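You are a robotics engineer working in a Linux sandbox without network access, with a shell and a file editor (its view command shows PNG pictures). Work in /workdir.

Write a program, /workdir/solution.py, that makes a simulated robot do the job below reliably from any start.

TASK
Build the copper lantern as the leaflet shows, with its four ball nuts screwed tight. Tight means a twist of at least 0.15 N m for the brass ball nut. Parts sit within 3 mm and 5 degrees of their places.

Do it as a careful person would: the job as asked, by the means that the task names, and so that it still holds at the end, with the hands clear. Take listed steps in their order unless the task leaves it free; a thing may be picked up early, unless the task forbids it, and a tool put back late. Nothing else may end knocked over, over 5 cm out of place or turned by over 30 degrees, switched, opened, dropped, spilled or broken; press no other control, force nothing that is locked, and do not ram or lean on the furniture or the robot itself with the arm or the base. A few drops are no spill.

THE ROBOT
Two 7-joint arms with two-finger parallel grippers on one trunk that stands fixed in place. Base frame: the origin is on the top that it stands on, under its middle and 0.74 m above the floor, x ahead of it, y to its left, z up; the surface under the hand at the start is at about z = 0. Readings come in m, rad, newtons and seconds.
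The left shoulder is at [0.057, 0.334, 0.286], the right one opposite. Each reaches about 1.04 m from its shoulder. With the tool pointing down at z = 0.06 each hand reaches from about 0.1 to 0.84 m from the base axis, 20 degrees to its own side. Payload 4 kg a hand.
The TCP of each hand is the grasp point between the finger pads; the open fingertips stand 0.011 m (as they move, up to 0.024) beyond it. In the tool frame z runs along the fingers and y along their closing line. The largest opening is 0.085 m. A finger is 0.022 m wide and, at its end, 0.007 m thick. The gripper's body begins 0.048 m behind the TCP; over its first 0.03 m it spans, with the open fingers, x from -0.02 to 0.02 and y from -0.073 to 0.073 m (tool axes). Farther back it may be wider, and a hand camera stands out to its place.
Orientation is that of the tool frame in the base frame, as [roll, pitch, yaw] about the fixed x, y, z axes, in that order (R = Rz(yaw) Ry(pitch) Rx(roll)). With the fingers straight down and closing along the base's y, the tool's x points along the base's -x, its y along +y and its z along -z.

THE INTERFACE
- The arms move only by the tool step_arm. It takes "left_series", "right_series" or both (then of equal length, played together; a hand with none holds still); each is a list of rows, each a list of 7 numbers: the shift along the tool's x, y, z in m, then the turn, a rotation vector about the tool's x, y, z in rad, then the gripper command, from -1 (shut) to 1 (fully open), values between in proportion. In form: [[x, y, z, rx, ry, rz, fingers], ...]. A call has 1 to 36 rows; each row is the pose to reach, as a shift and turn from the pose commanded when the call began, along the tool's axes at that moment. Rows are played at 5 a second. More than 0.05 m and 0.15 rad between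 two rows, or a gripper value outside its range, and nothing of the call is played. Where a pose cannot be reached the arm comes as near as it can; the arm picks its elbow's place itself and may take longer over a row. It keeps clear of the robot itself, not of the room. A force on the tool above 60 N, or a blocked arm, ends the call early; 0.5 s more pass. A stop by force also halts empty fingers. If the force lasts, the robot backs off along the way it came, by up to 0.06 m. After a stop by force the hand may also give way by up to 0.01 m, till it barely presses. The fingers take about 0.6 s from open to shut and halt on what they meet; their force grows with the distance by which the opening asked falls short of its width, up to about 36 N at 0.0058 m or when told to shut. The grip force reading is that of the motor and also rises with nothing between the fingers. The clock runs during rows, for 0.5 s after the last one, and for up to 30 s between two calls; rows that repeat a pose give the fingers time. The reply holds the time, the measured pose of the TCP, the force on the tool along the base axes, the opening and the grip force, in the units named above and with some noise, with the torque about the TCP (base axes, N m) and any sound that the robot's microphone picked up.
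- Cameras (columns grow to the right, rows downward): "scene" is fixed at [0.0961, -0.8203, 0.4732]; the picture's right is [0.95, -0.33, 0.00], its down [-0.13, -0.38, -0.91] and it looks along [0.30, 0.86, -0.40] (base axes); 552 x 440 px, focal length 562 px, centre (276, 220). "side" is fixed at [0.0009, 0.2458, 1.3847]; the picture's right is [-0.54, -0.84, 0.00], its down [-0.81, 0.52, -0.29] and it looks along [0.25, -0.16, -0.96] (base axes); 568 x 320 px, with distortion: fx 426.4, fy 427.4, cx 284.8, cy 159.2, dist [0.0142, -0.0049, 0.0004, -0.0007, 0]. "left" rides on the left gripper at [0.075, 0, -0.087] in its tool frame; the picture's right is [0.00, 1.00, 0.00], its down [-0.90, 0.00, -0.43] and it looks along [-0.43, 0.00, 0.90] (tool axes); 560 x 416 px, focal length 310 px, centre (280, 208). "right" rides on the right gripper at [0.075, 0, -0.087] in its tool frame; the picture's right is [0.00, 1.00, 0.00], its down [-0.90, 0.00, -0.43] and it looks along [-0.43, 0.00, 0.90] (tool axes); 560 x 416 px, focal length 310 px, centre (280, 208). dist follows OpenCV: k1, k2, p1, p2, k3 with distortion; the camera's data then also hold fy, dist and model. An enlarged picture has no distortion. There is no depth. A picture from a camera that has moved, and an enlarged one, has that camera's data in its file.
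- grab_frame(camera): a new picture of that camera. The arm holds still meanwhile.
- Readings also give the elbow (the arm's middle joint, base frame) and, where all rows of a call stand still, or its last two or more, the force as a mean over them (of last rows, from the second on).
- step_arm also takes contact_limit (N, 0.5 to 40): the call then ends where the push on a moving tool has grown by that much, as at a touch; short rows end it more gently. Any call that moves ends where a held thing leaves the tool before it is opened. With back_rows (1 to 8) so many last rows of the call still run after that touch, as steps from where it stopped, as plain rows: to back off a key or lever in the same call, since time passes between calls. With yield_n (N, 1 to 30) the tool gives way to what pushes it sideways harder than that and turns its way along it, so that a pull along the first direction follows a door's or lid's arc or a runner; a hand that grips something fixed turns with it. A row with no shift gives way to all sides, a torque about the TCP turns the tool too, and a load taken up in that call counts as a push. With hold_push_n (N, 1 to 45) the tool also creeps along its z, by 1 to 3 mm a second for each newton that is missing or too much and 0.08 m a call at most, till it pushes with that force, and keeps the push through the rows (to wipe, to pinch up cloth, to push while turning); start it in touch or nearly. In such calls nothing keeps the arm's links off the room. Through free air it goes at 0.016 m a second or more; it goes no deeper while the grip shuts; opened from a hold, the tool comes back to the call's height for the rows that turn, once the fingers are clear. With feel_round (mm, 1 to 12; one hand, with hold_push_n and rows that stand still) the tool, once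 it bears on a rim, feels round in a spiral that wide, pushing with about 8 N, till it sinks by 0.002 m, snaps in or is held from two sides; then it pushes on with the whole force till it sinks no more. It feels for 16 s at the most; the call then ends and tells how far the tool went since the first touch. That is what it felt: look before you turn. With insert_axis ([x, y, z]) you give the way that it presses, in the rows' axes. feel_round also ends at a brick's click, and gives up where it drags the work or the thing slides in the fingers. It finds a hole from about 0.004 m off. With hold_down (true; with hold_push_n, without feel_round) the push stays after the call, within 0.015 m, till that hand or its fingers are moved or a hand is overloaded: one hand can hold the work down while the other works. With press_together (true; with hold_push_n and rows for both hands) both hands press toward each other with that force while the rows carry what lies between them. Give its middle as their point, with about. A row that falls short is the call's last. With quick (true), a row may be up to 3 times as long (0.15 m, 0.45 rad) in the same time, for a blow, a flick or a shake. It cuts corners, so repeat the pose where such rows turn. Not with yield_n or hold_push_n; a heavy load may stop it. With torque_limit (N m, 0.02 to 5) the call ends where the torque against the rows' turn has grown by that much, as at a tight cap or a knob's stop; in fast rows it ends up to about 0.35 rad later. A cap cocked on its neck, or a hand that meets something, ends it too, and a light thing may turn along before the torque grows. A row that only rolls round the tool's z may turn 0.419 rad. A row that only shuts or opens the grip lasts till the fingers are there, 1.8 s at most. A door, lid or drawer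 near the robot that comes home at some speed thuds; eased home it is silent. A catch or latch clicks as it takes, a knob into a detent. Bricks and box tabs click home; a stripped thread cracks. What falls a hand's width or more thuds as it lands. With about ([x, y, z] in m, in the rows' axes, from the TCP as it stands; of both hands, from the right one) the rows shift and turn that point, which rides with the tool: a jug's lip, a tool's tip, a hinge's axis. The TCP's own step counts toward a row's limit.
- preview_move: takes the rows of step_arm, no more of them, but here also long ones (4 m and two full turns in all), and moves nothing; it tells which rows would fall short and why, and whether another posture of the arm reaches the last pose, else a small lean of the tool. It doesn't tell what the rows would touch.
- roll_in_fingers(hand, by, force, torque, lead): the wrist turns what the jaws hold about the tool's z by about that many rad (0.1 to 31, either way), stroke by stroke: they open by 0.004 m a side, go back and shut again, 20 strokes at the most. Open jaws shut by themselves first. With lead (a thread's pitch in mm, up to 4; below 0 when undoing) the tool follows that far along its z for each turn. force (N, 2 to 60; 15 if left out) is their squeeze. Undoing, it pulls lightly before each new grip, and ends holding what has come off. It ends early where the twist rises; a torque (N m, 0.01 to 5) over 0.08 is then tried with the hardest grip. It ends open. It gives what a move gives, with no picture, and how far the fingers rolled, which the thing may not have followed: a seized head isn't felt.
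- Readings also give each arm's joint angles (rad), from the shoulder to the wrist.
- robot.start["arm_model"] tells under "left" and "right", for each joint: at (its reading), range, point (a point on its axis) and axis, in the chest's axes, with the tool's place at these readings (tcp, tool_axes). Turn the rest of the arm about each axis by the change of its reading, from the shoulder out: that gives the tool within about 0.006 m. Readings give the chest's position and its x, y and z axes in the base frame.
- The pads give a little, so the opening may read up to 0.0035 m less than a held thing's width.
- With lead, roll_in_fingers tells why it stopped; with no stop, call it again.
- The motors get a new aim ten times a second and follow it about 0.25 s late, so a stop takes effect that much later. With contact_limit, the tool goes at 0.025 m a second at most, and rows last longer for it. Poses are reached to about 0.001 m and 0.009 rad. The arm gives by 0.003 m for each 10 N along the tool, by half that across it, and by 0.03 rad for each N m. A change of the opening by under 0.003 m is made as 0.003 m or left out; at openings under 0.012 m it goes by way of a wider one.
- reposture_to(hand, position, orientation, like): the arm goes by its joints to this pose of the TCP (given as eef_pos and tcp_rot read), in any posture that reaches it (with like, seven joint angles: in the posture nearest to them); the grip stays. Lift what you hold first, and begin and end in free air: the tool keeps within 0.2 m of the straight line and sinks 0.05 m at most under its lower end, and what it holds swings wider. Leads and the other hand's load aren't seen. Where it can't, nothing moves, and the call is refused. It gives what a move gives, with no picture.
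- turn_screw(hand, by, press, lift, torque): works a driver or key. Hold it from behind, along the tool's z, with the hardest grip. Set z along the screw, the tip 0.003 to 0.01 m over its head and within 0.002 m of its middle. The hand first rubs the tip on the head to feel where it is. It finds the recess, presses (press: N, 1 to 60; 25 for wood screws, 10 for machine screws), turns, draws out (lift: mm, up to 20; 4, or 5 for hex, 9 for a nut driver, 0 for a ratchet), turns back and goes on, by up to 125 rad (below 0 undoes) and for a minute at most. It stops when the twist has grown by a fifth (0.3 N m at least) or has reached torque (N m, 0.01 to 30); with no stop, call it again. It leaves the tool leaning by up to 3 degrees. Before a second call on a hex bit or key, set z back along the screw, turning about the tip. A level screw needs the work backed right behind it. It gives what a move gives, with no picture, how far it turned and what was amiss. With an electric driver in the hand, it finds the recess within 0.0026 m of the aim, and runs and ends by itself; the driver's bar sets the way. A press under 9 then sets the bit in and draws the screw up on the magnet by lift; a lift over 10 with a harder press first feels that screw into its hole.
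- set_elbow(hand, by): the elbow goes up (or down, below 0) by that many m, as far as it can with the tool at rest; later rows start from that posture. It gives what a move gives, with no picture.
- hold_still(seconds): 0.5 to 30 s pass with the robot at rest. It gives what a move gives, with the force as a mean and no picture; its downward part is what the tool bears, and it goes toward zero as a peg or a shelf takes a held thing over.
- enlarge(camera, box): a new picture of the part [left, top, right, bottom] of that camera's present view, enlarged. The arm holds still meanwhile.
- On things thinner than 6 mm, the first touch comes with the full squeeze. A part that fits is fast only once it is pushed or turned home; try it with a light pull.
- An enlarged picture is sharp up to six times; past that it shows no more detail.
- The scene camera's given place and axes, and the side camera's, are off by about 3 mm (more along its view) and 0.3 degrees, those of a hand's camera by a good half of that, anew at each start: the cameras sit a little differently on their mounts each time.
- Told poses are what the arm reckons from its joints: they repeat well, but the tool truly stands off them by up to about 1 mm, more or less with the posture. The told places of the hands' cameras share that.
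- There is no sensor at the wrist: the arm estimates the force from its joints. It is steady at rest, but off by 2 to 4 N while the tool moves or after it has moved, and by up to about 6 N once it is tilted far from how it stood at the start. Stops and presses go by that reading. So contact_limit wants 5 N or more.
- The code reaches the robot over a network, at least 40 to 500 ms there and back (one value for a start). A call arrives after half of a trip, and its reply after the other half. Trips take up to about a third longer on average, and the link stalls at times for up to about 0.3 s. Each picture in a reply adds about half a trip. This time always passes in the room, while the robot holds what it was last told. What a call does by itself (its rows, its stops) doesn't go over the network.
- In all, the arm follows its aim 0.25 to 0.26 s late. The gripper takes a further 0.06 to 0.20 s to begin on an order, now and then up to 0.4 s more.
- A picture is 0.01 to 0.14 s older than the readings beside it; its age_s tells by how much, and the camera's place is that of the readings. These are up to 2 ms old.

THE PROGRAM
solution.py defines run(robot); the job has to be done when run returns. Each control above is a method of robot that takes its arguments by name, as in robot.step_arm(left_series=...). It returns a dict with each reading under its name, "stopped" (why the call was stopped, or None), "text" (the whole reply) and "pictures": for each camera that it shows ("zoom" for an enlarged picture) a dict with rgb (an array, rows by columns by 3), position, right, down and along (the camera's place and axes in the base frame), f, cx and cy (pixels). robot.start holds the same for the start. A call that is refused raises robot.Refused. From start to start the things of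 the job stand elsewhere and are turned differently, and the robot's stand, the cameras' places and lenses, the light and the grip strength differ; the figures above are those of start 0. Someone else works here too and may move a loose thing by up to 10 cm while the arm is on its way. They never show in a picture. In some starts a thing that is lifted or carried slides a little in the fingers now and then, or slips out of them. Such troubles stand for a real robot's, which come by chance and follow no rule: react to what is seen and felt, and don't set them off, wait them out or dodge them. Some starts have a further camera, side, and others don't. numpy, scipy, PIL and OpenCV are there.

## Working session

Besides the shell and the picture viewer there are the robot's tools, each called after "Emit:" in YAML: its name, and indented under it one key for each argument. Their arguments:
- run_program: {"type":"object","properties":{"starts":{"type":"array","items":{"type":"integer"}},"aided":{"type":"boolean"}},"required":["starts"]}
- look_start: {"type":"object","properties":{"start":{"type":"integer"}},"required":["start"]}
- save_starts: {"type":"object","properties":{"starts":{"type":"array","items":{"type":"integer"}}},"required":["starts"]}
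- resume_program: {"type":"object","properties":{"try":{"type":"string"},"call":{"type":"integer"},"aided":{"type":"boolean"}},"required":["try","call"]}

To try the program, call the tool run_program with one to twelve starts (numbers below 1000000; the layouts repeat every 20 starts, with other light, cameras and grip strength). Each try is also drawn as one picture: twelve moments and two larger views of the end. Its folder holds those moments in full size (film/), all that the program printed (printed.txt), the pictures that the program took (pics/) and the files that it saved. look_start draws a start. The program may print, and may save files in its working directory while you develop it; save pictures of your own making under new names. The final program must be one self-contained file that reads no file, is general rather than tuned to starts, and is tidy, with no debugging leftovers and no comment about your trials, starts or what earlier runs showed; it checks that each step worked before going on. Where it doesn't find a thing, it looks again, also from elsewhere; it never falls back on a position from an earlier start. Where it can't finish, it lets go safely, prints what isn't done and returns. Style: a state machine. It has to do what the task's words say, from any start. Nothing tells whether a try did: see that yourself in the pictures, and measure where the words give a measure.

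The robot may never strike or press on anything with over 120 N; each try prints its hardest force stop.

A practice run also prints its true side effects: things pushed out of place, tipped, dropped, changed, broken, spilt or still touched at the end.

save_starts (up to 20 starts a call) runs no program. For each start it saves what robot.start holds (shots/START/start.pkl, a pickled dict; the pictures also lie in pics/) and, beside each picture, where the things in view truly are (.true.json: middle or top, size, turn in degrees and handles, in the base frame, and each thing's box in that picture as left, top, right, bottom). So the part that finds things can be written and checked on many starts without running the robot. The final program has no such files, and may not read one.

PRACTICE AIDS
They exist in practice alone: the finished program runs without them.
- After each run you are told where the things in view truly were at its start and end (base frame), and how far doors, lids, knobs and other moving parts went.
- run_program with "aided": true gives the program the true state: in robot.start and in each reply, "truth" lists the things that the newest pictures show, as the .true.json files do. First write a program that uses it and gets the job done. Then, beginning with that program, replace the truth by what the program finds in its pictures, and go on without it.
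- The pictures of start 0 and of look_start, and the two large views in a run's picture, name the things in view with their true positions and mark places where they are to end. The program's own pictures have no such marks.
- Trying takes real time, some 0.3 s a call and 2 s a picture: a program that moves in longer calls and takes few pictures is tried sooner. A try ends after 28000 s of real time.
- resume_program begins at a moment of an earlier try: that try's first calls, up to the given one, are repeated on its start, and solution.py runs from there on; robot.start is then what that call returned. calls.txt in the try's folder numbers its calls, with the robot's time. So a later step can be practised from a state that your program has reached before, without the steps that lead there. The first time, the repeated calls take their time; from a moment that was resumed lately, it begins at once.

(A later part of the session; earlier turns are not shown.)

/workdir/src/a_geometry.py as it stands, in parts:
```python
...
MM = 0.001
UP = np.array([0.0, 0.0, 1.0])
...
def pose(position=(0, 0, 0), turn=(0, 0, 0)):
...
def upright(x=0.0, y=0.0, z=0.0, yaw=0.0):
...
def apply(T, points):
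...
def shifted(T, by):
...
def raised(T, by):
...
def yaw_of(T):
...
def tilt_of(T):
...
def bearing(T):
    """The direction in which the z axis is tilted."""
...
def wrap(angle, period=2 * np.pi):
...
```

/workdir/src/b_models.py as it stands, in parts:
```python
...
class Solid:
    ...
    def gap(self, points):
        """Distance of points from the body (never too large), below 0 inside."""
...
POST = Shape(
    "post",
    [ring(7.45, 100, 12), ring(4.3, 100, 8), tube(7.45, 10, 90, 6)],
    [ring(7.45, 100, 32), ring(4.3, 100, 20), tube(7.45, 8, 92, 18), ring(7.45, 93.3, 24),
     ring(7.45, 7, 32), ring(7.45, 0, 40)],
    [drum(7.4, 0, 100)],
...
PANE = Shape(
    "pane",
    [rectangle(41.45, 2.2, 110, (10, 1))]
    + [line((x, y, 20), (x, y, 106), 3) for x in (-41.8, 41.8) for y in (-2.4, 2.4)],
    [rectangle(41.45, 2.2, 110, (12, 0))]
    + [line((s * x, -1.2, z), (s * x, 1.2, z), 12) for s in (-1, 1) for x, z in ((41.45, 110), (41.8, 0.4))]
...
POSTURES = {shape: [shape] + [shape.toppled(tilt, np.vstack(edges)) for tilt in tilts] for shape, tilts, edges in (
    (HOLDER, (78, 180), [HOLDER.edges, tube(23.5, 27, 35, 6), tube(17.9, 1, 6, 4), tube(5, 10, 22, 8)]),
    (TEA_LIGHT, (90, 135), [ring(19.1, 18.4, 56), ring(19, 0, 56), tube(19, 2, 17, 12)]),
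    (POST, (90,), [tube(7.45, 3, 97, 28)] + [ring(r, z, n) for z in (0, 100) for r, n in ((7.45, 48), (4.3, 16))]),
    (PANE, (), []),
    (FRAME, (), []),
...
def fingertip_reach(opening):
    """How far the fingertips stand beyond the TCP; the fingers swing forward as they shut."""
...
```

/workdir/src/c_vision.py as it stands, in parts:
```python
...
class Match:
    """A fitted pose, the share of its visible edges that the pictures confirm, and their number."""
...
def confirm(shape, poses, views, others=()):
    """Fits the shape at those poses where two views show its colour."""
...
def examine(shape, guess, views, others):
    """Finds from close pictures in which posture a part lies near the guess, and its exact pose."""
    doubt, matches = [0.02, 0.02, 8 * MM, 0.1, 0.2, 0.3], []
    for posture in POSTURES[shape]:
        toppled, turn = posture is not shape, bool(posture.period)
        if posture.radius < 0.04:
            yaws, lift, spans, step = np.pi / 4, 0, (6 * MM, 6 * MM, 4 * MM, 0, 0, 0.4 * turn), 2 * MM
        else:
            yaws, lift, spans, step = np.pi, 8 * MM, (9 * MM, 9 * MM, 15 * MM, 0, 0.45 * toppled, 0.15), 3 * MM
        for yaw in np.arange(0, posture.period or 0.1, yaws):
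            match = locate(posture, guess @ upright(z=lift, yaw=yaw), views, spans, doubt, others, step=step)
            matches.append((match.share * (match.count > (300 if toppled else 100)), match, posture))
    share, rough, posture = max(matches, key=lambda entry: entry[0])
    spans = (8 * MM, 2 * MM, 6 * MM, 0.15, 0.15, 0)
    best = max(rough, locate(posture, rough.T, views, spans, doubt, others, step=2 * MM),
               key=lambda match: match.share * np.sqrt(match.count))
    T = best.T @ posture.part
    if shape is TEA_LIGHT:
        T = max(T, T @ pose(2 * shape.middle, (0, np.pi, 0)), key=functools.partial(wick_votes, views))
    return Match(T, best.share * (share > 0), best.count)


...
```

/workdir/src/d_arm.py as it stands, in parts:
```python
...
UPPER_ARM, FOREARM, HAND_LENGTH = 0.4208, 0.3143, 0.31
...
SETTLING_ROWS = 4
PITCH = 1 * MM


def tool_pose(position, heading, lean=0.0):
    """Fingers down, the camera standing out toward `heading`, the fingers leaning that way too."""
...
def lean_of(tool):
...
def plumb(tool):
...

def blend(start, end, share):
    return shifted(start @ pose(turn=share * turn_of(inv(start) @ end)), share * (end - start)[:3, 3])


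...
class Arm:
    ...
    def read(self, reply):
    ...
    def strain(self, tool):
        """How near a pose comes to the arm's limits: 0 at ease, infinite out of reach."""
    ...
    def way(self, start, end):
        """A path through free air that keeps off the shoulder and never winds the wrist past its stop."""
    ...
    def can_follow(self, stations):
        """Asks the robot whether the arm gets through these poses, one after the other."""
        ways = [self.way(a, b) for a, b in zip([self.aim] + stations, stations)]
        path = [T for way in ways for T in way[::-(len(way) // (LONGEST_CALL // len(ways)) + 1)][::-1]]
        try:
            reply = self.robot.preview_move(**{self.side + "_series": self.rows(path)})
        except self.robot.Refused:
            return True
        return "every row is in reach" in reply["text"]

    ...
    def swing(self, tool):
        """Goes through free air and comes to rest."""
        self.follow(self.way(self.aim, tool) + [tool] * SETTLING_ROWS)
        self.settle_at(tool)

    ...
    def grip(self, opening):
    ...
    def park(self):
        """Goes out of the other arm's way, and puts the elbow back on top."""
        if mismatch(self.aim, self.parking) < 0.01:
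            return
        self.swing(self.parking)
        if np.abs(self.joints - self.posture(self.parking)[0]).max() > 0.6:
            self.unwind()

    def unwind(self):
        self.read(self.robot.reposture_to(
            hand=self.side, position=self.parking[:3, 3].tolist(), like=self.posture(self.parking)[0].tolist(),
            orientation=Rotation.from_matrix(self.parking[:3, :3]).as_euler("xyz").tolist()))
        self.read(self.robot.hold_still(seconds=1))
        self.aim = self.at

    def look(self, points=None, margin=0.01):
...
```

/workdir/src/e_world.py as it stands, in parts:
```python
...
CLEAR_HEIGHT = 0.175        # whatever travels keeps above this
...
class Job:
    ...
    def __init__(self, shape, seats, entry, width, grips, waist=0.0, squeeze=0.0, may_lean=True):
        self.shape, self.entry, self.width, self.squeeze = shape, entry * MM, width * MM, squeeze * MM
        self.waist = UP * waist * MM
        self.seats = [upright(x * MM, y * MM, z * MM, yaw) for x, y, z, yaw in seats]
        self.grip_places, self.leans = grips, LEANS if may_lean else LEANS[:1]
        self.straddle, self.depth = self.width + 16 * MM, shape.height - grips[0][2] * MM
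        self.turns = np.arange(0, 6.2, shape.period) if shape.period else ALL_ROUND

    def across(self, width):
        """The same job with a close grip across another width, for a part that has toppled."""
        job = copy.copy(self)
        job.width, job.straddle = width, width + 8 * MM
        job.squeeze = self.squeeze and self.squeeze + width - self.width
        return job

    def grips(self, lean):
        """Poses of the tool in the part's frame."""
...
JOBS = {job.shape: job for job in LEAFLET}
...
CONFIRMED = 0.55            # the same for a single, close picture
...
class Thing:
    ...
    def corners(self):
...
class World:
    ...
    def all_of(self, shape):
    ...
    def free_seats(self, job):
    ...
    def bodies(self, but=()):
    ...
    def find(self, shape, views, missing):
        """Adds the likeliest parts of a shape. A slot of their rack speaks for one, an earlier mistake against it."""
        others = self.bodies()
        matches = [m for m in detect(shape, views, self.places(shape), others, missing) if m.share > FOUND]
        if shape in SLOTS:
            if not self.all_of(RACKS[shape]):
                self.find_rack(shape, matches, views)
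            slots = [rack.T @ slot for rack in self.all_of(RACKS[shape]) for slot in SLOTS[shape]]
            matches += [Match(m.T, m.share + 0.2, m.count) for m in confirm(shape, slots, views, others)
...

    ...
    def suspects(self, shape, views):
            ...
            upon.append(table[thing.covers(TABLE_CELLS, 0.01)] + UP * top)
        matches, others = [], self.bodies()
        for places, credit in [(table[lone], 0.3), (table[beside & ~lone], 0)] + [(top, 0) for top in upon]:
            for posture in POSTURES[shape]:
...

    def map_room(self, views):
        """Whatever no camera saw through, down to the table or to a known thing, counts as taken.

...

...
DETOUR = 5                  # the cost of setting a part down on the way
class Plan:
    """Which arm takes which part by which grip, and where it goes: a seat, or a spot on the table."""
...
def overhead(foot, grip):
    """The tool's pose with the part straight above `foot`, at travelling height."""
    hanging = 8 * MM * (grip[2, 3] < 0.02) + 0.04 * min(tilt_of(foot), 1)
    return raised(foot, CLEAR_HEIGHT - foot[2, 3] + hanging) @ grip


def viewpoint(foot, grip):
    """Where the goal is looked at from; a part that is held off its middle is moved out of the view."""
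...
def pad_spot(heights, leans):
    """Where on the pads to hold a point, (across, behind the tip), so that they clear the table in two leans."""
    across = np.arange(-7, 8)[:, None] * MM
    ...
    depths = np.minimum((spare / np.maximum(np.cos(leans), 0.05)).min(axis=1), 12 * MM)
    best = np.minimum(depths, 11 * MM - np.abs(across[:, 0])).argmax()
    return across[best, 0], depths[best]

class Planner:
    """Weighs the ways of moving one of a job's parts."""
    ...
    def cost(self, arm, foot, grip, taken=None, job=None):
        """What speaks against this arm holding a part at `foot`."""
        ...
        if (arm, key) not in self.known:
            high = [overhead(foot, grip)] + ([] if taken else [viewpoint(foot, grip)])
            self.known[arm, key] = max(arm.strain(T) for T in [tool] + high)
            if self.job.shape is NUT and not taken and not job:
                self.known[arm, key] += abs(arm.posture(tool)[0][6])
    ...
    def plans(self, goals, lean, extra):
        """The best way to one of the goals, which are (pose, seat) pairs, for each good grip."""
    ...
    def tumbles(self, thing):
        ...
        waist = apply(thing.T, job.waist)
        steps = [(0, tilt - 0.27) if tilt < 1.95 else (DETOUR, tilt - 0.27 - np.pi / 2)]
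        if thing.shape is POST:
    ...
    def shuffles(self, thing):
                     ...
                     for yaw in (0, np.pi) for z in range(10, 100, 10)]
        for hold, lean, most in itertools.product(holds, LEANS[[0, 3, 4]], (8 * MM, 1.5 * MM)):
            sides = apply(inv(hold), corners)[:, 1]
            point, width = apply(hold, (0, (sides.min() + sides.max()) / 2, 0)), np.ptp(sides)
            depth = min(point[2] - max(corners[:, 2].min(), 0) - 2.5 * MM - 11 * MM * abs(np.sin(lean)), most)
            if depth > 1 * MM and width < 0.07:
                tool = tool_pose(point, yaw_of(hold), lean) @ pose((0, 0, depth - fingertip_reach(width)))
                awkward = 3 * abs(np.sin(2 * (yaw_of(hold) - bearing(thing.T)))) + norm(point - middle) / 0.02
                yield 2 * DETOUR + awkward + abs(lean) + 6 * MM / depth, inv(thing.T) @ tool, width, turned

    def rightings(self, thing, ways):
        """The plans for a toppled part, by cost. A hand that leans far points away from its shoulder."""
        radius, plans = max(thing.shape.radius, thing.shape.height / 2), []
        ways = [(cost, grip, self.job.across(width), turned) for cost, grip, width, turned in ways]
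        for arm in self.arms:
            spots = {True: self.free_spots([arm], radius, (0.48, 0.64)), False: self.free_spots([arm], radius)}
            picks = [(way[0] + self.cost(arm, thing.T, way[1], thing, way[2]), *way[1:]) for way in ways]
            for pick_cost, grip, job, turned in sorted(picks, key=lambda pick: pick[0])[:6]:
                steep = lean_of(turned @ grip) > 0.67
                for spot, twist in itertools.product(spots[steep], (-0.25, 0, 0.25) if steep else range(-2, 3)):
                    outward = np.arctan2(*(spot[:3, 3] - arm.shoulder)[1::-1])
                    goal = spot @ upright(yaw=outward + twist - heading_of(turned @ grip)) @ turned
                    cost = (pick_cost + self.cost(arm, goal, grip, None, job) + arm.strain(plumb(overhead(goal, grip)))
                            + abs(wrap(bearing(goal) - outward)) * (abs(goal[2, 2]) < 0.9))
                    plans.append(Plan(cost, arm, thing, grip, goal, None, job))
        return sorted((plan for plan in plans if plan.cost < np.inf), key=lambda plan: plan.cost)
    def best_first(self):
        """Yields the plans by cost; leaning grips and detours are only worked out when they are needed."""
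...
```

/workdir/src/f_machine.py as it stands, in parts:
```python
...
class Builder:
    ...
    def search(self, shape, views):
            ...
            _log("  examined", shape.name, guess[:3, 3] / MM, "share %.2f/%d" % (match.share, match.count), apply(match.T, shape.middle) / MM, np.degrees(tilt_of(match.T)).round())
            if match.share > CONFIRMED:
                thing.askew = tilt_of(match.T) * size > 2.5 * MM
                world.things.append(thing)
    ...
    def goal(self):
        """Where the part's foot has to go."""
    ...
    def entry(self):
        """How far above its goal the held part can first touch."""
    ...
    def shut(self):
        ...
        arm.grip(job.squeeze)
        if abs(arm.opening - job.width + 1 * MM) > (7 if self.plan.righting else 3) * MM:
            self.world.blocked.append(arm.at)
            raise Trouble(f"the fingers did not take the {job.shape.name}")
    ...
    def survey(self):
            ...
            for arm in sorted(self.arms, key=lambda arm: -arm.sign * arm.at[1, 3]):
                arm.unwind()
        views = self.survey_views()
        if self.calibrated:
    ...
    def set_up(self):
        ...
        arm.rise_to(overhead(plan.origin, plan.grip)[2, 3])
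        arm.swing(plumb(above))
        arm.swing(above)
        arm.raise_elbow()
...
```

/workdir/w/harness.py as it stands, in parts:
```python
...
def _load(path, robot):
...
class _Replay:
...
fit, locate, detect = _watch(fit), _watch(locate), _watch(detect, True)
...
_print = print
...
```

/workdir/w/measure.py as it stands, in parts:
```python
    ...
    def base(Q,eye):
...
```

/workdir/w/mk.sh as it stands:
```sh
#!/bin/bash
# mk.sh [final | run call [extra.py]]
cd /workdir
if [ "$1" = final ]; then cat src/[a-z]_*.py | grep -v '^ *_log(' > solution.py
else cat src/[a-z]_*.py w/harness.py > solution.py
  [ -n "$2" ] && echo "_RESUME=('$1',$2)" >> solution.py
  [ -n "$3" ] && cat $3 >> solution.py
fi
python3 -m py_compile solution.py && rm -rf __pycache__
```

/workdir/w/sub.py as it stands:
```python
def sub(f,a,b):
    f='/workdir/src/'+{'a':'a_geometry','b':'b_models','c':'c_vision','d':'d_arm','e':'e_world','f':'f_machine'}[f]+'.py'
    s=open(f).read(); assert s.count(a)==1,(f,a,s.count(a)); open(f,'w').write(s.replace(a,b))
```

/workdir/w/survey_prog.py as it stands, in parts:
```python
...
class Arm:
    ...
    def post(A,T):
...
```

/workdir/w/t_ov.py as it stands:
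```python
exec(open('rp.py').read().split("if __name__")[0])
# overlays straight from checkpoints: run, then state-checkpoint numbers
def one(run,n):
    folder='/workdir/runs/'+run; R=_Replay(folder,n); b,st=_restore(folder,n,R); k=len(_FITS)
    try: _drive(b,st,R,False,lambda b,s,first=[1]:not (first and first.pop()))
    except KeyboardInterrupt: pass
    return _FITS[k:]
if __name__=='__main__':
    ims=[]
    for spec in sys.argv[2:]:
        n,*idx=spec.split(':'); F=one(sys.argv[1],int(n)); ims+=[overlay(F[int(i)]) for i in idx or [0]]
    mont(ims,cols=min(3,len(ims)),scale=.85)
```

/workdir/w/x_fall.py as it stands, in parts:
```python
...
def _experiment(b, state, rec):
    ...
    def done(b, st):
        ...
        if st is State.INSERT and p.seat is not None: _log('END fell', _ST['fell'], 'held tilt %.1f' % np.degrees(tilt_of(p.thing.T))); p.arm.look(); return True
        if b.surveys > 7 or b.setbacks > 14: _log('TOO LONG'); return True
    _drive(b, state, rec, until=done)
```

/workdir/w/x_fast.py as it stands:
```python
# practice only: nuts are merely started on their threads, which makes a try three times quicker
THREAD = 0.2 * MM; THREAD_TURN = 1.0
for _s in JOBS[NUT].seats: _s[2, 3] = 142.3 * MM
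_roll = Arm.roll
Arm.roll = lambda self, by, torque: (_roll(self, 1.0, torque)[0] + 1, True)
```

View /workdir/w/b.png

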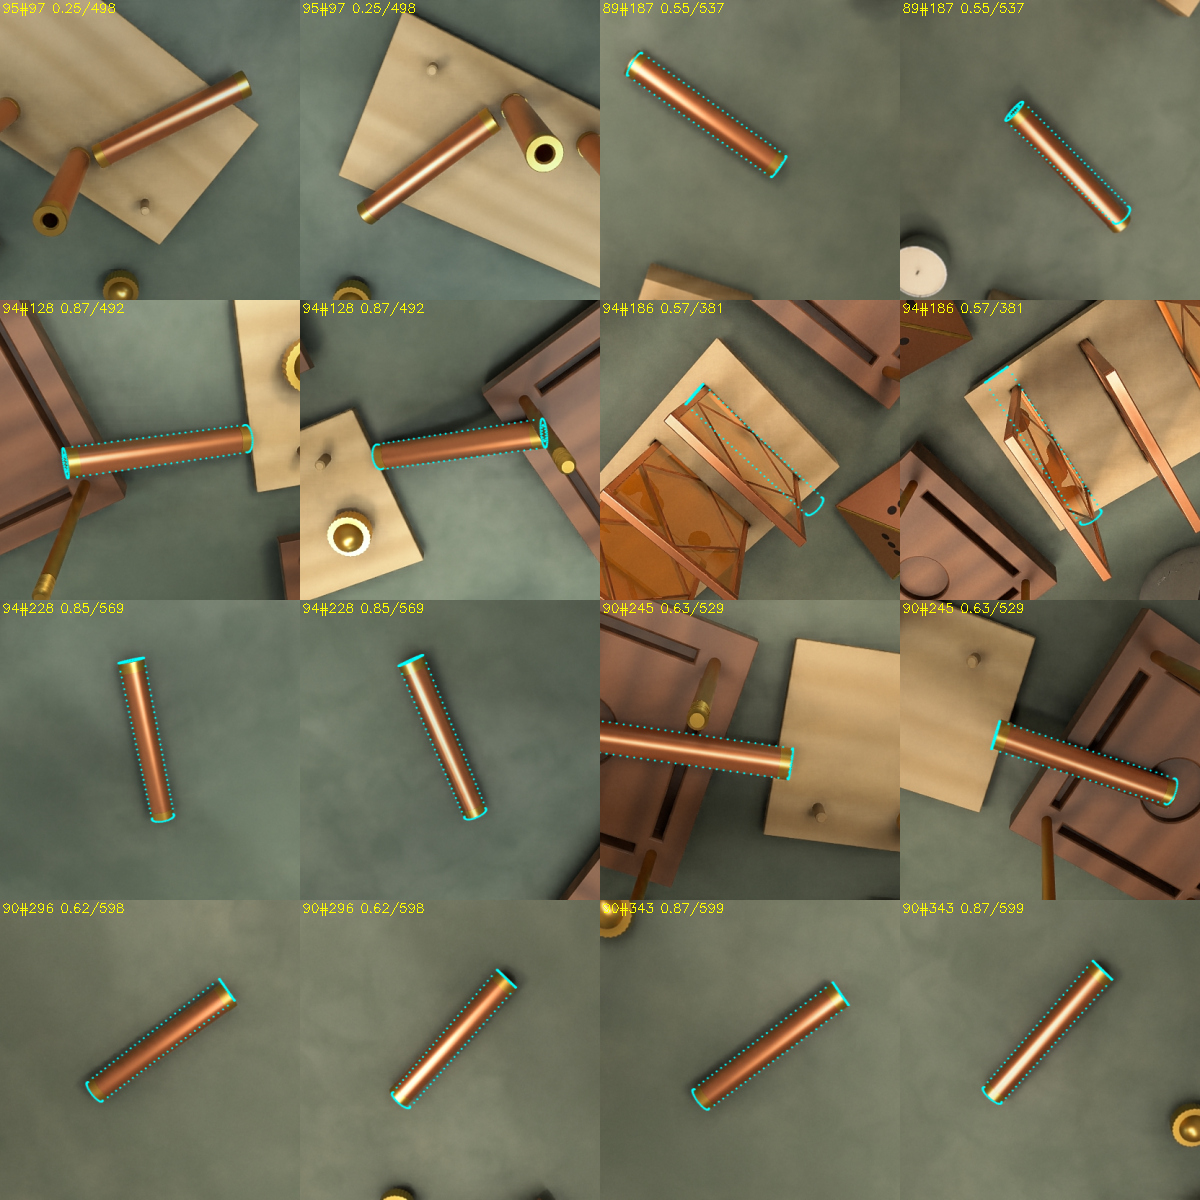

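```bash
cd /workdir/w; cp -r ../src ../src_023; cat > e.py <<'E'
from sub import sub
# ---- vision
sub('c','''    doubt, matches = [0.02, 0.02, 8 * MM, 0.1, 0.2, 0.3], []
    for posture in POSTURES[shape]:
        toppled, turn = posture is not shape, bool(posture.period)
        if posture.radius < 0.04:
            yaws, lift, spans, step = np.pi / 4, 0, (6 * MM, 6 * MM, 4 * MM, 0, 0, 0.4 * turn), 2 * MM
        else:
            yaws, lift, spans, step = np.pi, 8 * MM, (9 * MM, 9 * MM, 15 * MM, 0, 0.45 * toppled, 0.15), 3 * MM
        for yaw in np.arange(0, posture.period or 0.1, yaws):
            match = locate(posture, guess @ upright(z=lift, yaw=yaw), views, spans, doubt, others, step=step)
            matches.append((match.share * (match.count > (300 if toppled else 100)), match, posture))
    share, rough, posture = max(matches, key=lambda entry: entry[0])
    spans = (8 * MM, 2 * MM, 6 * MM, 0.15, 0.15, 0)
    best = max(rough, locate(posture, rough.T, views, spans, doubt, others, step=2 * MM),
               key=lambda match: match.share * np.sqrt(match.count))
''','''    doubt, matches = [0.02, 0.02, 8 * MM, 0.1, 0.2, 0.3], []
    around = guess[:3, 3] + np.mgrid[-45:46:3, -45:46:3, -16:25:8].reshape(3, -1).T * MM
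    for posture in POSTURES[shape]:
        toppled, turn = posture is not shape, bool(posture.period)
        if posture.radius < 0.04:
            starts = [guess @ upright(yaw=yaw) for yaw in np.arange(0, posture.period or 0.1, np.pi / 4)]
            spans, step = (6 * MM, 6 * MM, 4 * MM, 0, 0, 0.4 * turn), 2 * MM
        else:
            starts = [guess @ upright(z=8 * MM, yaw=yaw) for yaw in np.arange(0, posture.period, np.pi)]
            starts += [match.T for match in detect(posture, views, around[around[:, 2] > -4 * MM], others)[:2]]
            spans, step = (9 * MM, 9 * MM, 15 * MM, 0, 0.45 * toppled, 0.15), 3 * MM
        for start in starts:
            match = locate(posture, start, views, spans, doubt, others, step=step)
            matches.append((match.share * (match.count > (300 if toppled else 100)), match, posture))
    share, best, posture = max(matches, key=lambda entry: entry[0])
    for spans in ((0.4 * posture.radius, 2 * MM, 6 * MM, 0, 0.15, 0), (4 * MM, 2 * MM, 4 * MM, 0.15, 0.15, 0)):
        best = max(best, locate(posture, best.T, views, spans, doubt, others, step=2 * MM),
                   key=lambda match: match.share * np.sqrt(match.count))
''')
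E
python3 e.py; (timeout 550 python3 t_ex2.py 023_start89 023_start90 > o1.txt 2>&1 &) ; timeout 550 python3 t_ex2.py 023_start94 023_start95 023_start91; sleep 25; cat o1.txt
```

```text
023_start94 post #174 0.53>0.81/556 t90(90) g[ 0 -1 -7] e[ 0 -1  0] 7s
   x0.57>0.59/379 t94 9s
023_start95 post x0.41>0.57/351 t82 7s
   #97 0.25>0.83/497 t90(90) g[19 -3 -7] e[0 0 0] 9s
   x0.58>0.57/415 t91 8s
   #158 0.79>0.79/562 t90(90) g[ 0  0 -7] e[0 0 0] 7s
023_start91 roof #184 0.69>0.69/709 t116(115) g[  0  -1 -24] e[ 0 -1 -1] 18s
   #230 0.70>0.71/715 t116(115) g[  0   0 -24] e[-1  1 -2] 18s
   #289 0.61>0.61/684 t116(115) g[  0  -3 -24] e[ 1  0 -2] 18s
   #335 0.69>0.69/734 t116(115) g[  1   0 -24] e[ 0  1 -1] 18s
   #394 0.65>0.65/683 t116(115) g[  5   4 -24] e[ 1  0 -2] 17s
023_start89 post x0.45>0.45/319 t85 9s
   #187 0.55>0.83/538 t90(90) g[22 -7 -7] e[0 0 0] 5s
023_start90 post #137 0.21>0.84/445 t90(90) g[-12  41 -33] e[0 1 0] 9s
   x0.53>0.16/657 t11 11s
   #196 0.19>0.84/472 t90(90) g[  8  40 -33] e[1 1 0] 10s
   #205 0.20>0.29/422 t92(90) g[-14  15 -33] e[-51  11   4] 9s
   #245 0.63>0.86/561 t90(90) g[  0  25 -33] e[1 1 0] 9s
   #296 0.62>0.87/598 t90(90) g[ 0 -2 -7] e[ 0  0 -1] 7s
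```

```bash
cd /workdir/w; cat > e.py <<'E'
from sub import sub
# ---- arm
sub('d','''PITCH = 1 * MM
''','''STEEP = np.radians(41)      # a greater lean takes the wrist through its straight position
PITCH = 1 * MM
''')
sub('d','''def blend(start, end, share):''','''def hanging(tool):
    """The pose on the way to or from a steep lean: the fingers straight down from about the same wrist."""
    return shifted(plumb(tool), -HAND_LENGTH * tool[:3, 2] * (1, 1, 0) + 0.06 * UP) if lean_of(tool) > STEEP else tool


def blend(start, end, share):''')
sub('d','''        ways = [self.way(a, b) for a, b in zip([self.aim] + stations, stations)]
''','''        stations = [hanging(T) for T in stations]
        ways = [self.way(a, b) for a, b in zip([self.aim] + stations, stations)]
''')
sub('d','''        """Goes through free air and comes to rest."""
''','''        """Goes through free air and comes to rest. Steep leans are reached by the joints, or the wrist may flip."""
        if lean_of(self.aim) > STEEP:
            self.reposture(hanging(self.aim))
        if lean_of(tool) > STEEP:
            self.swing(hanging(tool))
            self.reposture(tool)
''')
sub('d','''            self.unwind()

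    def unwind(self):
        self.read(self.robot.reposture_to(
            hand=self.side, position=self.parking[:3, 3].tolist(), like=self.posture(self.parking)[0].tolist(),
            orientation=Rotation.from_matrix(self.parking[:3, :3]).as_euler("xyz").tolist()))
        self.read(self.robot.hold_still(seconds=1))
        self.aim = self.at
''','''            self.reposture(self.parking)

    def reposture(self, tool):
        """Goes to a pose by the joints, if the robot finds a way: elbow on top and wrist unwound."""
        with contextlib.suppress(self.robot.Refused):
            self.robot.reposture_to(hand=self.side, position=tool[:3, 3].tolist(), like=self.posture(tool)[0].tolist(),
                                    orientation=Rotation.from_matrix(tool[:3, :3]).as_euler("xyz").tolist())
            self.read(self.robot.hold_still(seconds=1))
            self.aim = self.at
''')
sub('f','''                arm.unwind()
''','''                arm.reposture(arm.parking)
''')
# ---- world
sub('e','''        self.straddle, self.depth = self.width + 16 * MM, shape.height - grips[0][2] * MM
''','''        self.straddle, self.depth, self.leeway = self.width + 16 * MM, shape.height - grips[0][2] * MM, 3 * MM
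''')
sub('e','''        job.width, job.straddle = width, width + 8 * MM
        job.squeeze = self.squeeze and self.squeeze + width - self.width
''','''        job.width, job.straddle, job.leeway = width, width + 8 * MM, 0.4 * width
        job.squeeze = self.squeeze if width > self.width - 1 * MM else 0
''')
sub('e','''        matches, others = [], self.bodies()
        for places''','''        others = self.bodies()
        matches = confirm(shape, [self.base.T @ seat for seat in self.free_seats(JOBS[shape])], views, others)
        matches = [Match(match.T, match.share + 0.3, 0) for match in matches if match.share > CONFIRMED]
        for places''')
sub('e','''    def map_room(self, views):''','''    def runs_through_pane(self, thing):
        """The bars of a pane can pass for a post."""
        return thing.shape is POST and any(pane.gap(apply(thing.T, POST.spots)).min() < 5 * MM
                                           for pane in self.all_of(PANE))

    def map_room(self, views):''')
sub('e','''    hanging = 8 * MM * (grip[2, 3] < 0.02) + 0.04 * min(tilt_of(foot), 1)
    return raised(foot, CLEAR_HEIGHT - foot[2, 3] + hanging) @ grip''','''    under_foot = 8 * MM * (grip[2, 3] < 0.02) + POST.height * tilt_of(foot) / np.pi
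    return raised(foot, CLEAR_HEIGHT - foot[2, 3] + under_foot) @ grip''')
sub('e','''    """Where on the pads to hold a point, (across, behind the tip), so that they clear the table in two leans."""''',
'''    """Where on the pads to hold a point, (across, behind the tip), so that they clear the table in each lean."""''')
sub('e','''    best = np.minimum(depths, 11 * MM - np.abs(across[:, 0])).argmax()
''','''    best = (np.minimum(depths, 11 * MM - np.abs(across[:, 0])) - 0.01 * np.abs(across[:, 0])).argmax()
''')
sub('e','''            high = [overhead(foot, grip)] + ([] if taken else [viewpoint(foot, grip)])
            self.known[arm, key] = max(arm.strain(T) for T in [tool] + high)
''','''            poses = [tool, (tool + overhead(foot, grip)) / 2, overhead(foot, grip)]
            self.known[arm, key] = max(map(arm.strain, poses if taken else poses + [viewpoint(foot, grip)]))
''')
sub('e','''        steps = [(0, tilt - 0.27) if tilt < 1.95 else (DETOUR, tilt - 0.27 - np.pi / 2)]''',
'''        steps = [(0, min(tilt - 0.27, 1.62)) if tilt < 2.06 else (DETOUR, tilt - 0.27 - np.pi / 2)]''')
sub('e','''LEANS[[0, 3, 4]], (8 * MM, 1.5 * MM)):''','''LEANS[[0, 3, 4, 7, 8]], (8 * MM, 1.5 * MM)):''')
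sub('e','''            depth = min(point[2] - max(corners[:, 2].min(), 0) - 2.5 * MM - 11 * MM * abs(np.sin(lean)), most)
            if depth > 1 * MM and width < 0.07:
                tool = tool_pose(point, yaw_of(hold), lean) @ pose((0, 0, depth - fingertip_reach(width)))
''','''            across, depth = pad_spot(point[2] - max(corners[:, 2].min(), 0), np.array([lean]))
            depth = min(depth, most)
            if depth > 1 * MM and width < 0.07:
                tool = tool_pose(point, yaw_of(hold), lean) @ pose((-across, 0, depth - fingertip_reach(width)))
''')
sub('e','''    def rightings(self, thing, ways):
        """The plans for a toppled part, by cost. A hand that leans far points away from its shoulder."""
''','''    def prospects(self, arm, thing, goal, outward):
        """What speaks against a spot for a toppled part, above all if it has to be turned further from there."""
        across_trunk = 4 * max(abs(outward) - 1, 0)
        if abs(goal[2, 2]) > 0.9:
            return across_trunk
        next_grip = self.cost(arm, upright(*goal[:2, 3].round(2)), tool_pose(0.03 * UP, outward, -0.5), thing)
        return across_trunk + abs(wrap(bearing(goal) - outward)) + min(next_grip, DETOUR)

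    def rightings(self, thing, ways):
        """The plans for a toppled part, by cost. A hand that leans far points away from its shoulder."""
''')
sub('e','''(0.48, 0.64))''','''(0.54, 0.76))''')
sub('e','''                steep = lean_of(turned @ grip) > 0.67
                for spot, twist in itertools.product(spots[steep], (-0.25, 0, 0.25) if steep else range(-2, 3)):
''','''                steep = lean_of(turned @ grip) > STEEP
                for spot, twist in itertools.product(spots[steep], np.arange(-2, 3) * (0.25 if steep else 1)):
''')
sub('e','''                    cost = (pick_cost + self.cost(arm, goal, grip, None, job) + arm.strain(plumb(overhead(goal, grip)))
                            + abs(wrap(bearing(goal) - outward)) * (abs(goal[2, 2]) < 0.9))
''','''                    cost = pick_cost + self.cost(arm, goal, grip, None, job) + self.prospects(arm, thing, goal, outward)
''')
# ---- machine
sub('f','''            if match.share > CONFIRMED:
                thing.askew''','''            if match.share > CONFIRMED and not world.runs_through_pane(thing):
                thing.askew''')
sub('f','''        if abs(arm.opening - job.width + 1 * MM) > (7 if self.plan.righting else 3) * MM:
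''','''        if abs(arm.opening - job.width + 1 * MM) > job.leeway or arm.opening < job.squeeze + 1.2 * MM:
''')
sub('f','''        arm.swing(plumb(above))
''','')
E
python3 e.py; cat rp.py | head -30; cat > t_plan.py <<'E'
exec(open('ev.py').read())
for spec in sys.argv[1:]:
  d='/workdir/runs/023_start'+spec; R=_Replay(d,0); _ROBOT[0]=R; last=None
  for f in sorted(glob.glob(d+'/ck/*_CHOOSE.pkl')):
    b,_=_load(f,R); W=b.world; W.room=W.room.astype(float); th=W.things[-1]
    if not th.toppled: continue
    key=tuple(np.round(th.T[:3,3]/.01))
    if key==last: continue
    last=key; W.loose=lambda s:[th]; t0=time.time(); ps=list(Planner(W,b.arms,JOBS[th.shape]).best_first()); p=ps[0] if ps else None
    _print(spec,os.path.basename(f)[:4],th.shape.name,np.round(apply(th.T,th.shape.middle)*1e3).astype(int),'t%.0f b%.0f'%tuple(np.degrees([tilt_of(th.T),bearing(th.T)])),'PANE'*W.runs_through_pane(th),*(['%s c%.1f w%.0f l%.0f,%.0f t%.0f'%(p.arm.side[0],p.cost,p.job.width*1e3,*np.degrees([lean_of(th.T@p.grip),lean_of(p.goal@p.grip),tilt_of(p.goal)])),np.round(p.goal[:2,3]*1e3).astype(int),np.round(p.arm.posture(p.goal@p.grip)[0],1)] if p else ['NONE']),'%.0fs'%(time.time()-t0),flush=True)
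E
(timeout 550 python3 t_plan.py 84 86 88 89 90 > o1.txt 2>&1 &) ; timeout 550 python3 t_plan.py 91 92 93 94 95; sleep 5; cat o1.txt
```

```text
"""replay: rp.py run ck_call last_call [calls to draw...]"""
exec(open('/workdir/w/dev.py').read())
exec(compile(open('/workdir/w/harness.py').read(),'harness','exec')); _ECHO[0]=True
def replay(run,first,last):
    folder='/workdir/runs/'+run; R=_Replay(folder,first)
    if first: b,st=_restore(folder,first,R)
    else: b,st=Builder(R),State.SURVEY
    try: _drive(b,st,R,False,lambda b,s:R.n>=last)
    except KeyboardInterrupt: pass
    return b
def overlay(f):
    n,shape,start,views,m,a,k=f; others=a[5] if len(a)>5 else k.get('others',())
    v=views[0]; e=visible_edges(v,shape,k.get('edges',shape.edges),m.T,list(others) if not isinstance(others,np.ndarray) else [])
    im=cv2.cvtColor(v.rgb,cv2.COLOR_RGB2BGR).copy()
    if len(e):
        px,nr,pts=v.trace(e,m.T[None]); sc=v.f/pts[0,:,2]; miss,hit=v.nearest_edges(px[0],nr[0],max(.5e-3*np.median(sc),2))
        for u,ok in zip(px[0],(hit>.5)&(np.abs(miss)<2.2*(.3+1e-4*sc))): cv2.circle(im,tuple(np.round(u*16).astype(int)),14,(255,255,0) if ok else (255,0,255),-1,cv2.LINE_AA,4)
    cv2.putText(im,'%d %s %.2f'%(n,shape.name,m.share),(3,14),0,.5,(0,255,255),1); return im
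if __name__=='__main__':
    a=sys.argv; b=replay(a[1],int(a[2]),int(a[3])); want=[int(x) for x in a[4:]]
    ims=[overlay(f) for f in _FITS if f[0] in want]
    if ims: mont(ims,cols=min(3,len(ims)))
91 0184 roof [ 203 -240   23] t116 b-114  NONE 0s
91 0230 roof [514 415  22] t116 b79  l c2.6 w18 l-37,55 t23 [ 427 -279] [ 1.   0.9  0.   1.8  0.  -0.5 -0. ] 0s
91 0289 roof [  98 -148   22] t116 b-25  l c2.6 w18 l-30,63 t23 [ 427 -279] [ 1.   1.   0.   1.8  0.  -0.8  0. ] 0s
91 0335 roof [495 435  23] t116 b13  l c3.3 w18 l-30,63 t23 [ 427 -279] [ 1.   1.   0.   1.8  0.  -0.8 -0. ] 0s
91 0394 roof [  98 -149   22] t116 b-25  l c2.7 w18 l-30,63 t23 [ 427 -279] [ 1.   1.   0.   1.8 -0.  -0.8  0. ] 0s
92 0092 ball nut [331 118  21] t135 b99  r c15.6 w25 l20,20 t135 [ 474 -435] [-0.   0.8 -0.   1.7  0.4  0.9 -2.5] 6s
92 0143 ball nut [180 220  10] t134 b104  r c6.5 w25 l0,28 t105 [ 531 -438] [-0.2  0.7 -0.   2.2 -0.  -0.3  0. ] 2s
92 0192 ball nut [ 540 -440   12] t90 b-13  r c3.0 w25 l-15,60 t15 [359 338] [ 1.1  1.1 -0.   1.8 -0.  -0.8  0. ] 1s
93 0189 tea light [103 -14  19] t91 b125  r c14.8 w19 l-40,-40 t91 [ 432 -364] [-0.4  1.  -0.   1.6 -0.4  1.2 -0.4] 5s
93 0389 tea light [121 161  17] t90 b107  r c10.8 w38 l0,0 t90 [ 351 -359] [-0.1  0.5 -0.   2.3  0.   0.3 -0. ] 5s
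94 0128 post [227 -63  23] t109 b79  l c13.4 w15 l-0,-0 t109 [370 204] [0.2 0.6 0.  2.1 0.  0.4 2. ] 3s
94 0186 post [ 239 -295   44] t95 b2 PANE r c25.7 w15 l-40,-40 t95 [ 359 -335] [-0.6  0.9 -0.   1.7 -0.4  1.2 -0.3] 2s
94 0228 post [402 239   7] t90 b50  l c3.3 w15 l-38,52 t0 [560 120] [ 0.4  0.8  0.   2.4  0.  -1.   0. ] 0s
95 0117 post [ 301 -240   43] t91 b11 PANE r c17.1 w15 l-40,-40 t91 [ 414 -298] [-0.4  1.  -0.   1.4 -0.4  1.3 -0.4] 2s
95 0158 post [298 252  17] t90 b153  r c13.9 w15 l0,0 t90 [ 430 -375] [-0.1  0.7 -0.   1.9  0.   0.5 -0. ] 2s
95 0206 post [ 521 -440    7] t90 b167  r c4.7 w15 l-30,60 t180 [500 280] [ 0.8  1.1 -0.   1.7  0.5 -0.7 -0.2] 0s
84 0235 ball nut [398 -31  11] t135 b-106  NONE 5s
86 0183 ball nut [304  -2  11] t135 b-157  l c14.5 w25 l-0,-0 t135 [373 284] [ 0.2  0.6  0.   2.3 -0.   0.3 -1. ] 6s
86 0234 ball nut [418 -82  11] t134 b-51  l c5.9 w25 l-7,21 t105 [471 340] [-0.   0.6  0.   2.3  0.  -0.2 -0. ] 2s
86 0280 ball nut [499 281  13] t90 b-7  l c2.1 w25 l-15,60 t15 [478 -78] [ 0.8  1.1  0.   2.3  0.  -1.2 -0. ] 1s
88 0154 ball nut [ 111 -300    9] t134 b-177  NONE 5s
89 0088 post [441  99   6] t90 b172  r c14.6 w15 l0,0 t90 [ 372 -426] [-0.3  0.6 -0.   2.2  0.   0.3 -0. ] 3s
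89 0139 post [ 421 -438    7] t90 b164  r c4.9 w15 l-30,60 t180 [300 380] [ 1.4  1.  -0.   1.7 -0.5 -0.7  0.2] 0s
89 0234 post [184 242   6] t90 b143  l c5.3 w15 l-30,60 t180 [ 220 -220] [ 1.3  1.   0.   2.4  0.  -1.3  0. ] 0s
90 0245 post [277  43  32] t87 b90  l c13.4 w15 l-0,-0 t87 [451 410] [-0.2  0.8  0.   1.7 -0.   0.7  0. ] 3s
90 0296 post [499 419   6] t90 b13  l c11.7 w15 l0,0 t90 [293 422] [-0.4  0.6  0.   2.3 -0.   0.3  0. ] 2s
90 0343 post [340 440   7] t90 b20  l c4.0 w15 l-38,53 t0 [ 400 -280] [ 1.1  0.9  0.   1.9  0.  -0.6 -0. ] 0s
```

```bash
cd /workdir/w; cat > e.py <<'E'
from sub import sub
sub('e','''        It is stood up, or laid from its head onto its side. A post may stand on either end; the other
        parts drop onto their feet from a slight tilt.
''','''        It is stood up, laid from its head onto its side, or just moved. A post may stand on either end;
        the other parts settle onto their feet from a slight tilt.
''')
sub('e','''            steps = [(0, tilt), (0, tilt - np.pi)]
''','''            steps = [(0, tilt), (0, tilt - np.pi)]
        steps.append((2 * DETOUR, 0))
''')
sub('e','''                steep = lean_of(turned @ grip) > STEEP
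''','''                steep, options = lean_of(turned @ grip) > STEEP, []
''')
sub('e','''                    plans.append(Plan(cost, arm, thing, grip, goal, None, job))
''','''                    options.append(Plan(cost, arm, thing, grip, goal, None, job))
                plans += sorted(options, key=lambda plan: plan.cost)[:3]
''')
E
python3 e.py; sed -i 's/b.surveys > 7 or b.setbacks > 14/b.surveys > 8 or b.setbacks > 16/' x_fall.py; (timeout 550 python3 t_plan.py 84 86 89 90 > o1.txt 2>&1 &) ; timeout 550 python3 t_plan.py 91 92 93 94 95 | cut -c1-90; sleep 5; cat o1.txt | cut -c1-90; ./mk.sh "" "" w/x_fall.py
```

```text
91 0184 roof [ 203 -240   23] t116 b-114  l c15.2 w18 l7,7 t116 [426 466] [-0.1  0.7  0.  
91 0230 roof [514 415  22] t116 b79  l c2.6 w18 l-37,55 t23 [ 427 -279] [ 1.   0.9  0.   1
91 0289 roof [  98 -148   22] t116 b-25  l c2.6 w18 l-30,63 t23 [ 427 -279] [ 1.   1.   0.
91 0335 roof [495 435  23] t116 b13  l c3.3 w18 l-30,63 t23 [ 427 -279] [ 1.   1.   0.   1
91 0394 roof [  98 -149   22] t116 b-25  l c2.7 w18 l-30,63 t23 [ 427 -279] [ 1.   1.   0.
92 0092 ball nut [331 118  21] t135 b99  r c15.6 w25 l20,20 t135 [ 474 -435] [-0.   0.8 -0
92 0143 ball nut [180 220  10] t134 b104  r c6.5 w25 l0,28 t105 [ 531 -438] [-0.2  0.7 -0.
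92 0192 ball nut [ 540 -440   12] t90 b-13  r c3.0 w25 l-15,60 t15 [359 338] [ 1.1  1.1 -0
93 0189 tea light [103 -14  19] t91 b125  r c14.8 w19 l-40,-40 t91 [ 432 -364] [-0.4  1.  
93 0389 tea light [121 161  17] t90 b107  r c10.5 w38 l0,0 t90 [ 351 -359] [-0.1  0.6 -0. 
94 0128 post [227 -63  23] t109 b79  l c12.7 w15 l-0,-0 t109 [391 292] [ 0.3  0.6  0.   2.
94 0186 post [ 239 -295   44] t95 b2 PANE r c25.7 w15 l-40,-40 t95 [ 359 -335] [-0.6  0.9 
94 0228 post [402 239   7] t90 b50  l c3.3 w15 l-38,52 t0 [560 120] [ 0.4  0.8  0.   2.4  
95 0117 post [ 301 -240   43] t91 b11 PANE r c17.1 w15 l-40,-40 t91 [ 414 -298] [-0.4  1. 
95 0158 post [298 252  17] t90 b153  r c13.4 w15 l-7,-7 t90 [ 424 -374] [-0.1  0.7 -0.   1
95 0206 post [ 521 -440    7] t90 b167  r c4.7 w15 l-30,60 t180 [500 280] [ 0.8  1.1 -0.  
84 0235 ball nut [398 -31  11] t135 b-106  NONE 6s
86 0183 ball nut [304  -2  11] t135 b-157  l c14.5 w25 l-0,-0 t135 [373 284] [ 0.2  0.6  0
86 0234 ball nut [418 -82  11] t134 b-51  l c5.9 w25 l-7,21 t105 [471 340] [-0.   0.6  0. 
86 0280 ball nut [499 281  13] t90 b-7  l c2.1 w25 l-15,60 t15 [478 -78] [ 0.8  1.1  0.   
89 0088 post [441  99   6] t90 b172  r c14.6 w15 l0,0 t90 [ 372 -426] [-0.3  0.6 -0.   2.2
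89 0139 post [ 421 -438    7] t90 b164  r c4.9 w15 l-30,60 t180 [300 380] [ 1.4  1.  -0.  
89 0234 post [184 242   6] t90 b143  l c5.3 w15 l-30,60 t180 [ 220 -220] [ 1.3  1.   0.   
90 0245 post [277  43  32] t87 b90  l c13.4 w15 l-0,-0 t87 [451 410] [-0.2  0.8  0.   1.7 
90 0296 post [499 419   6] t90 b13  l c11.7 w15 l0,0 t90 [288 420] [-0.4  0.6  0.   2.3 -0
90 0343 post [340 440   7] t90 b20  l c4.0 w15 l-38,53 t0 [ 400 -280] [ 1.1  0.9  0.   1.9
```

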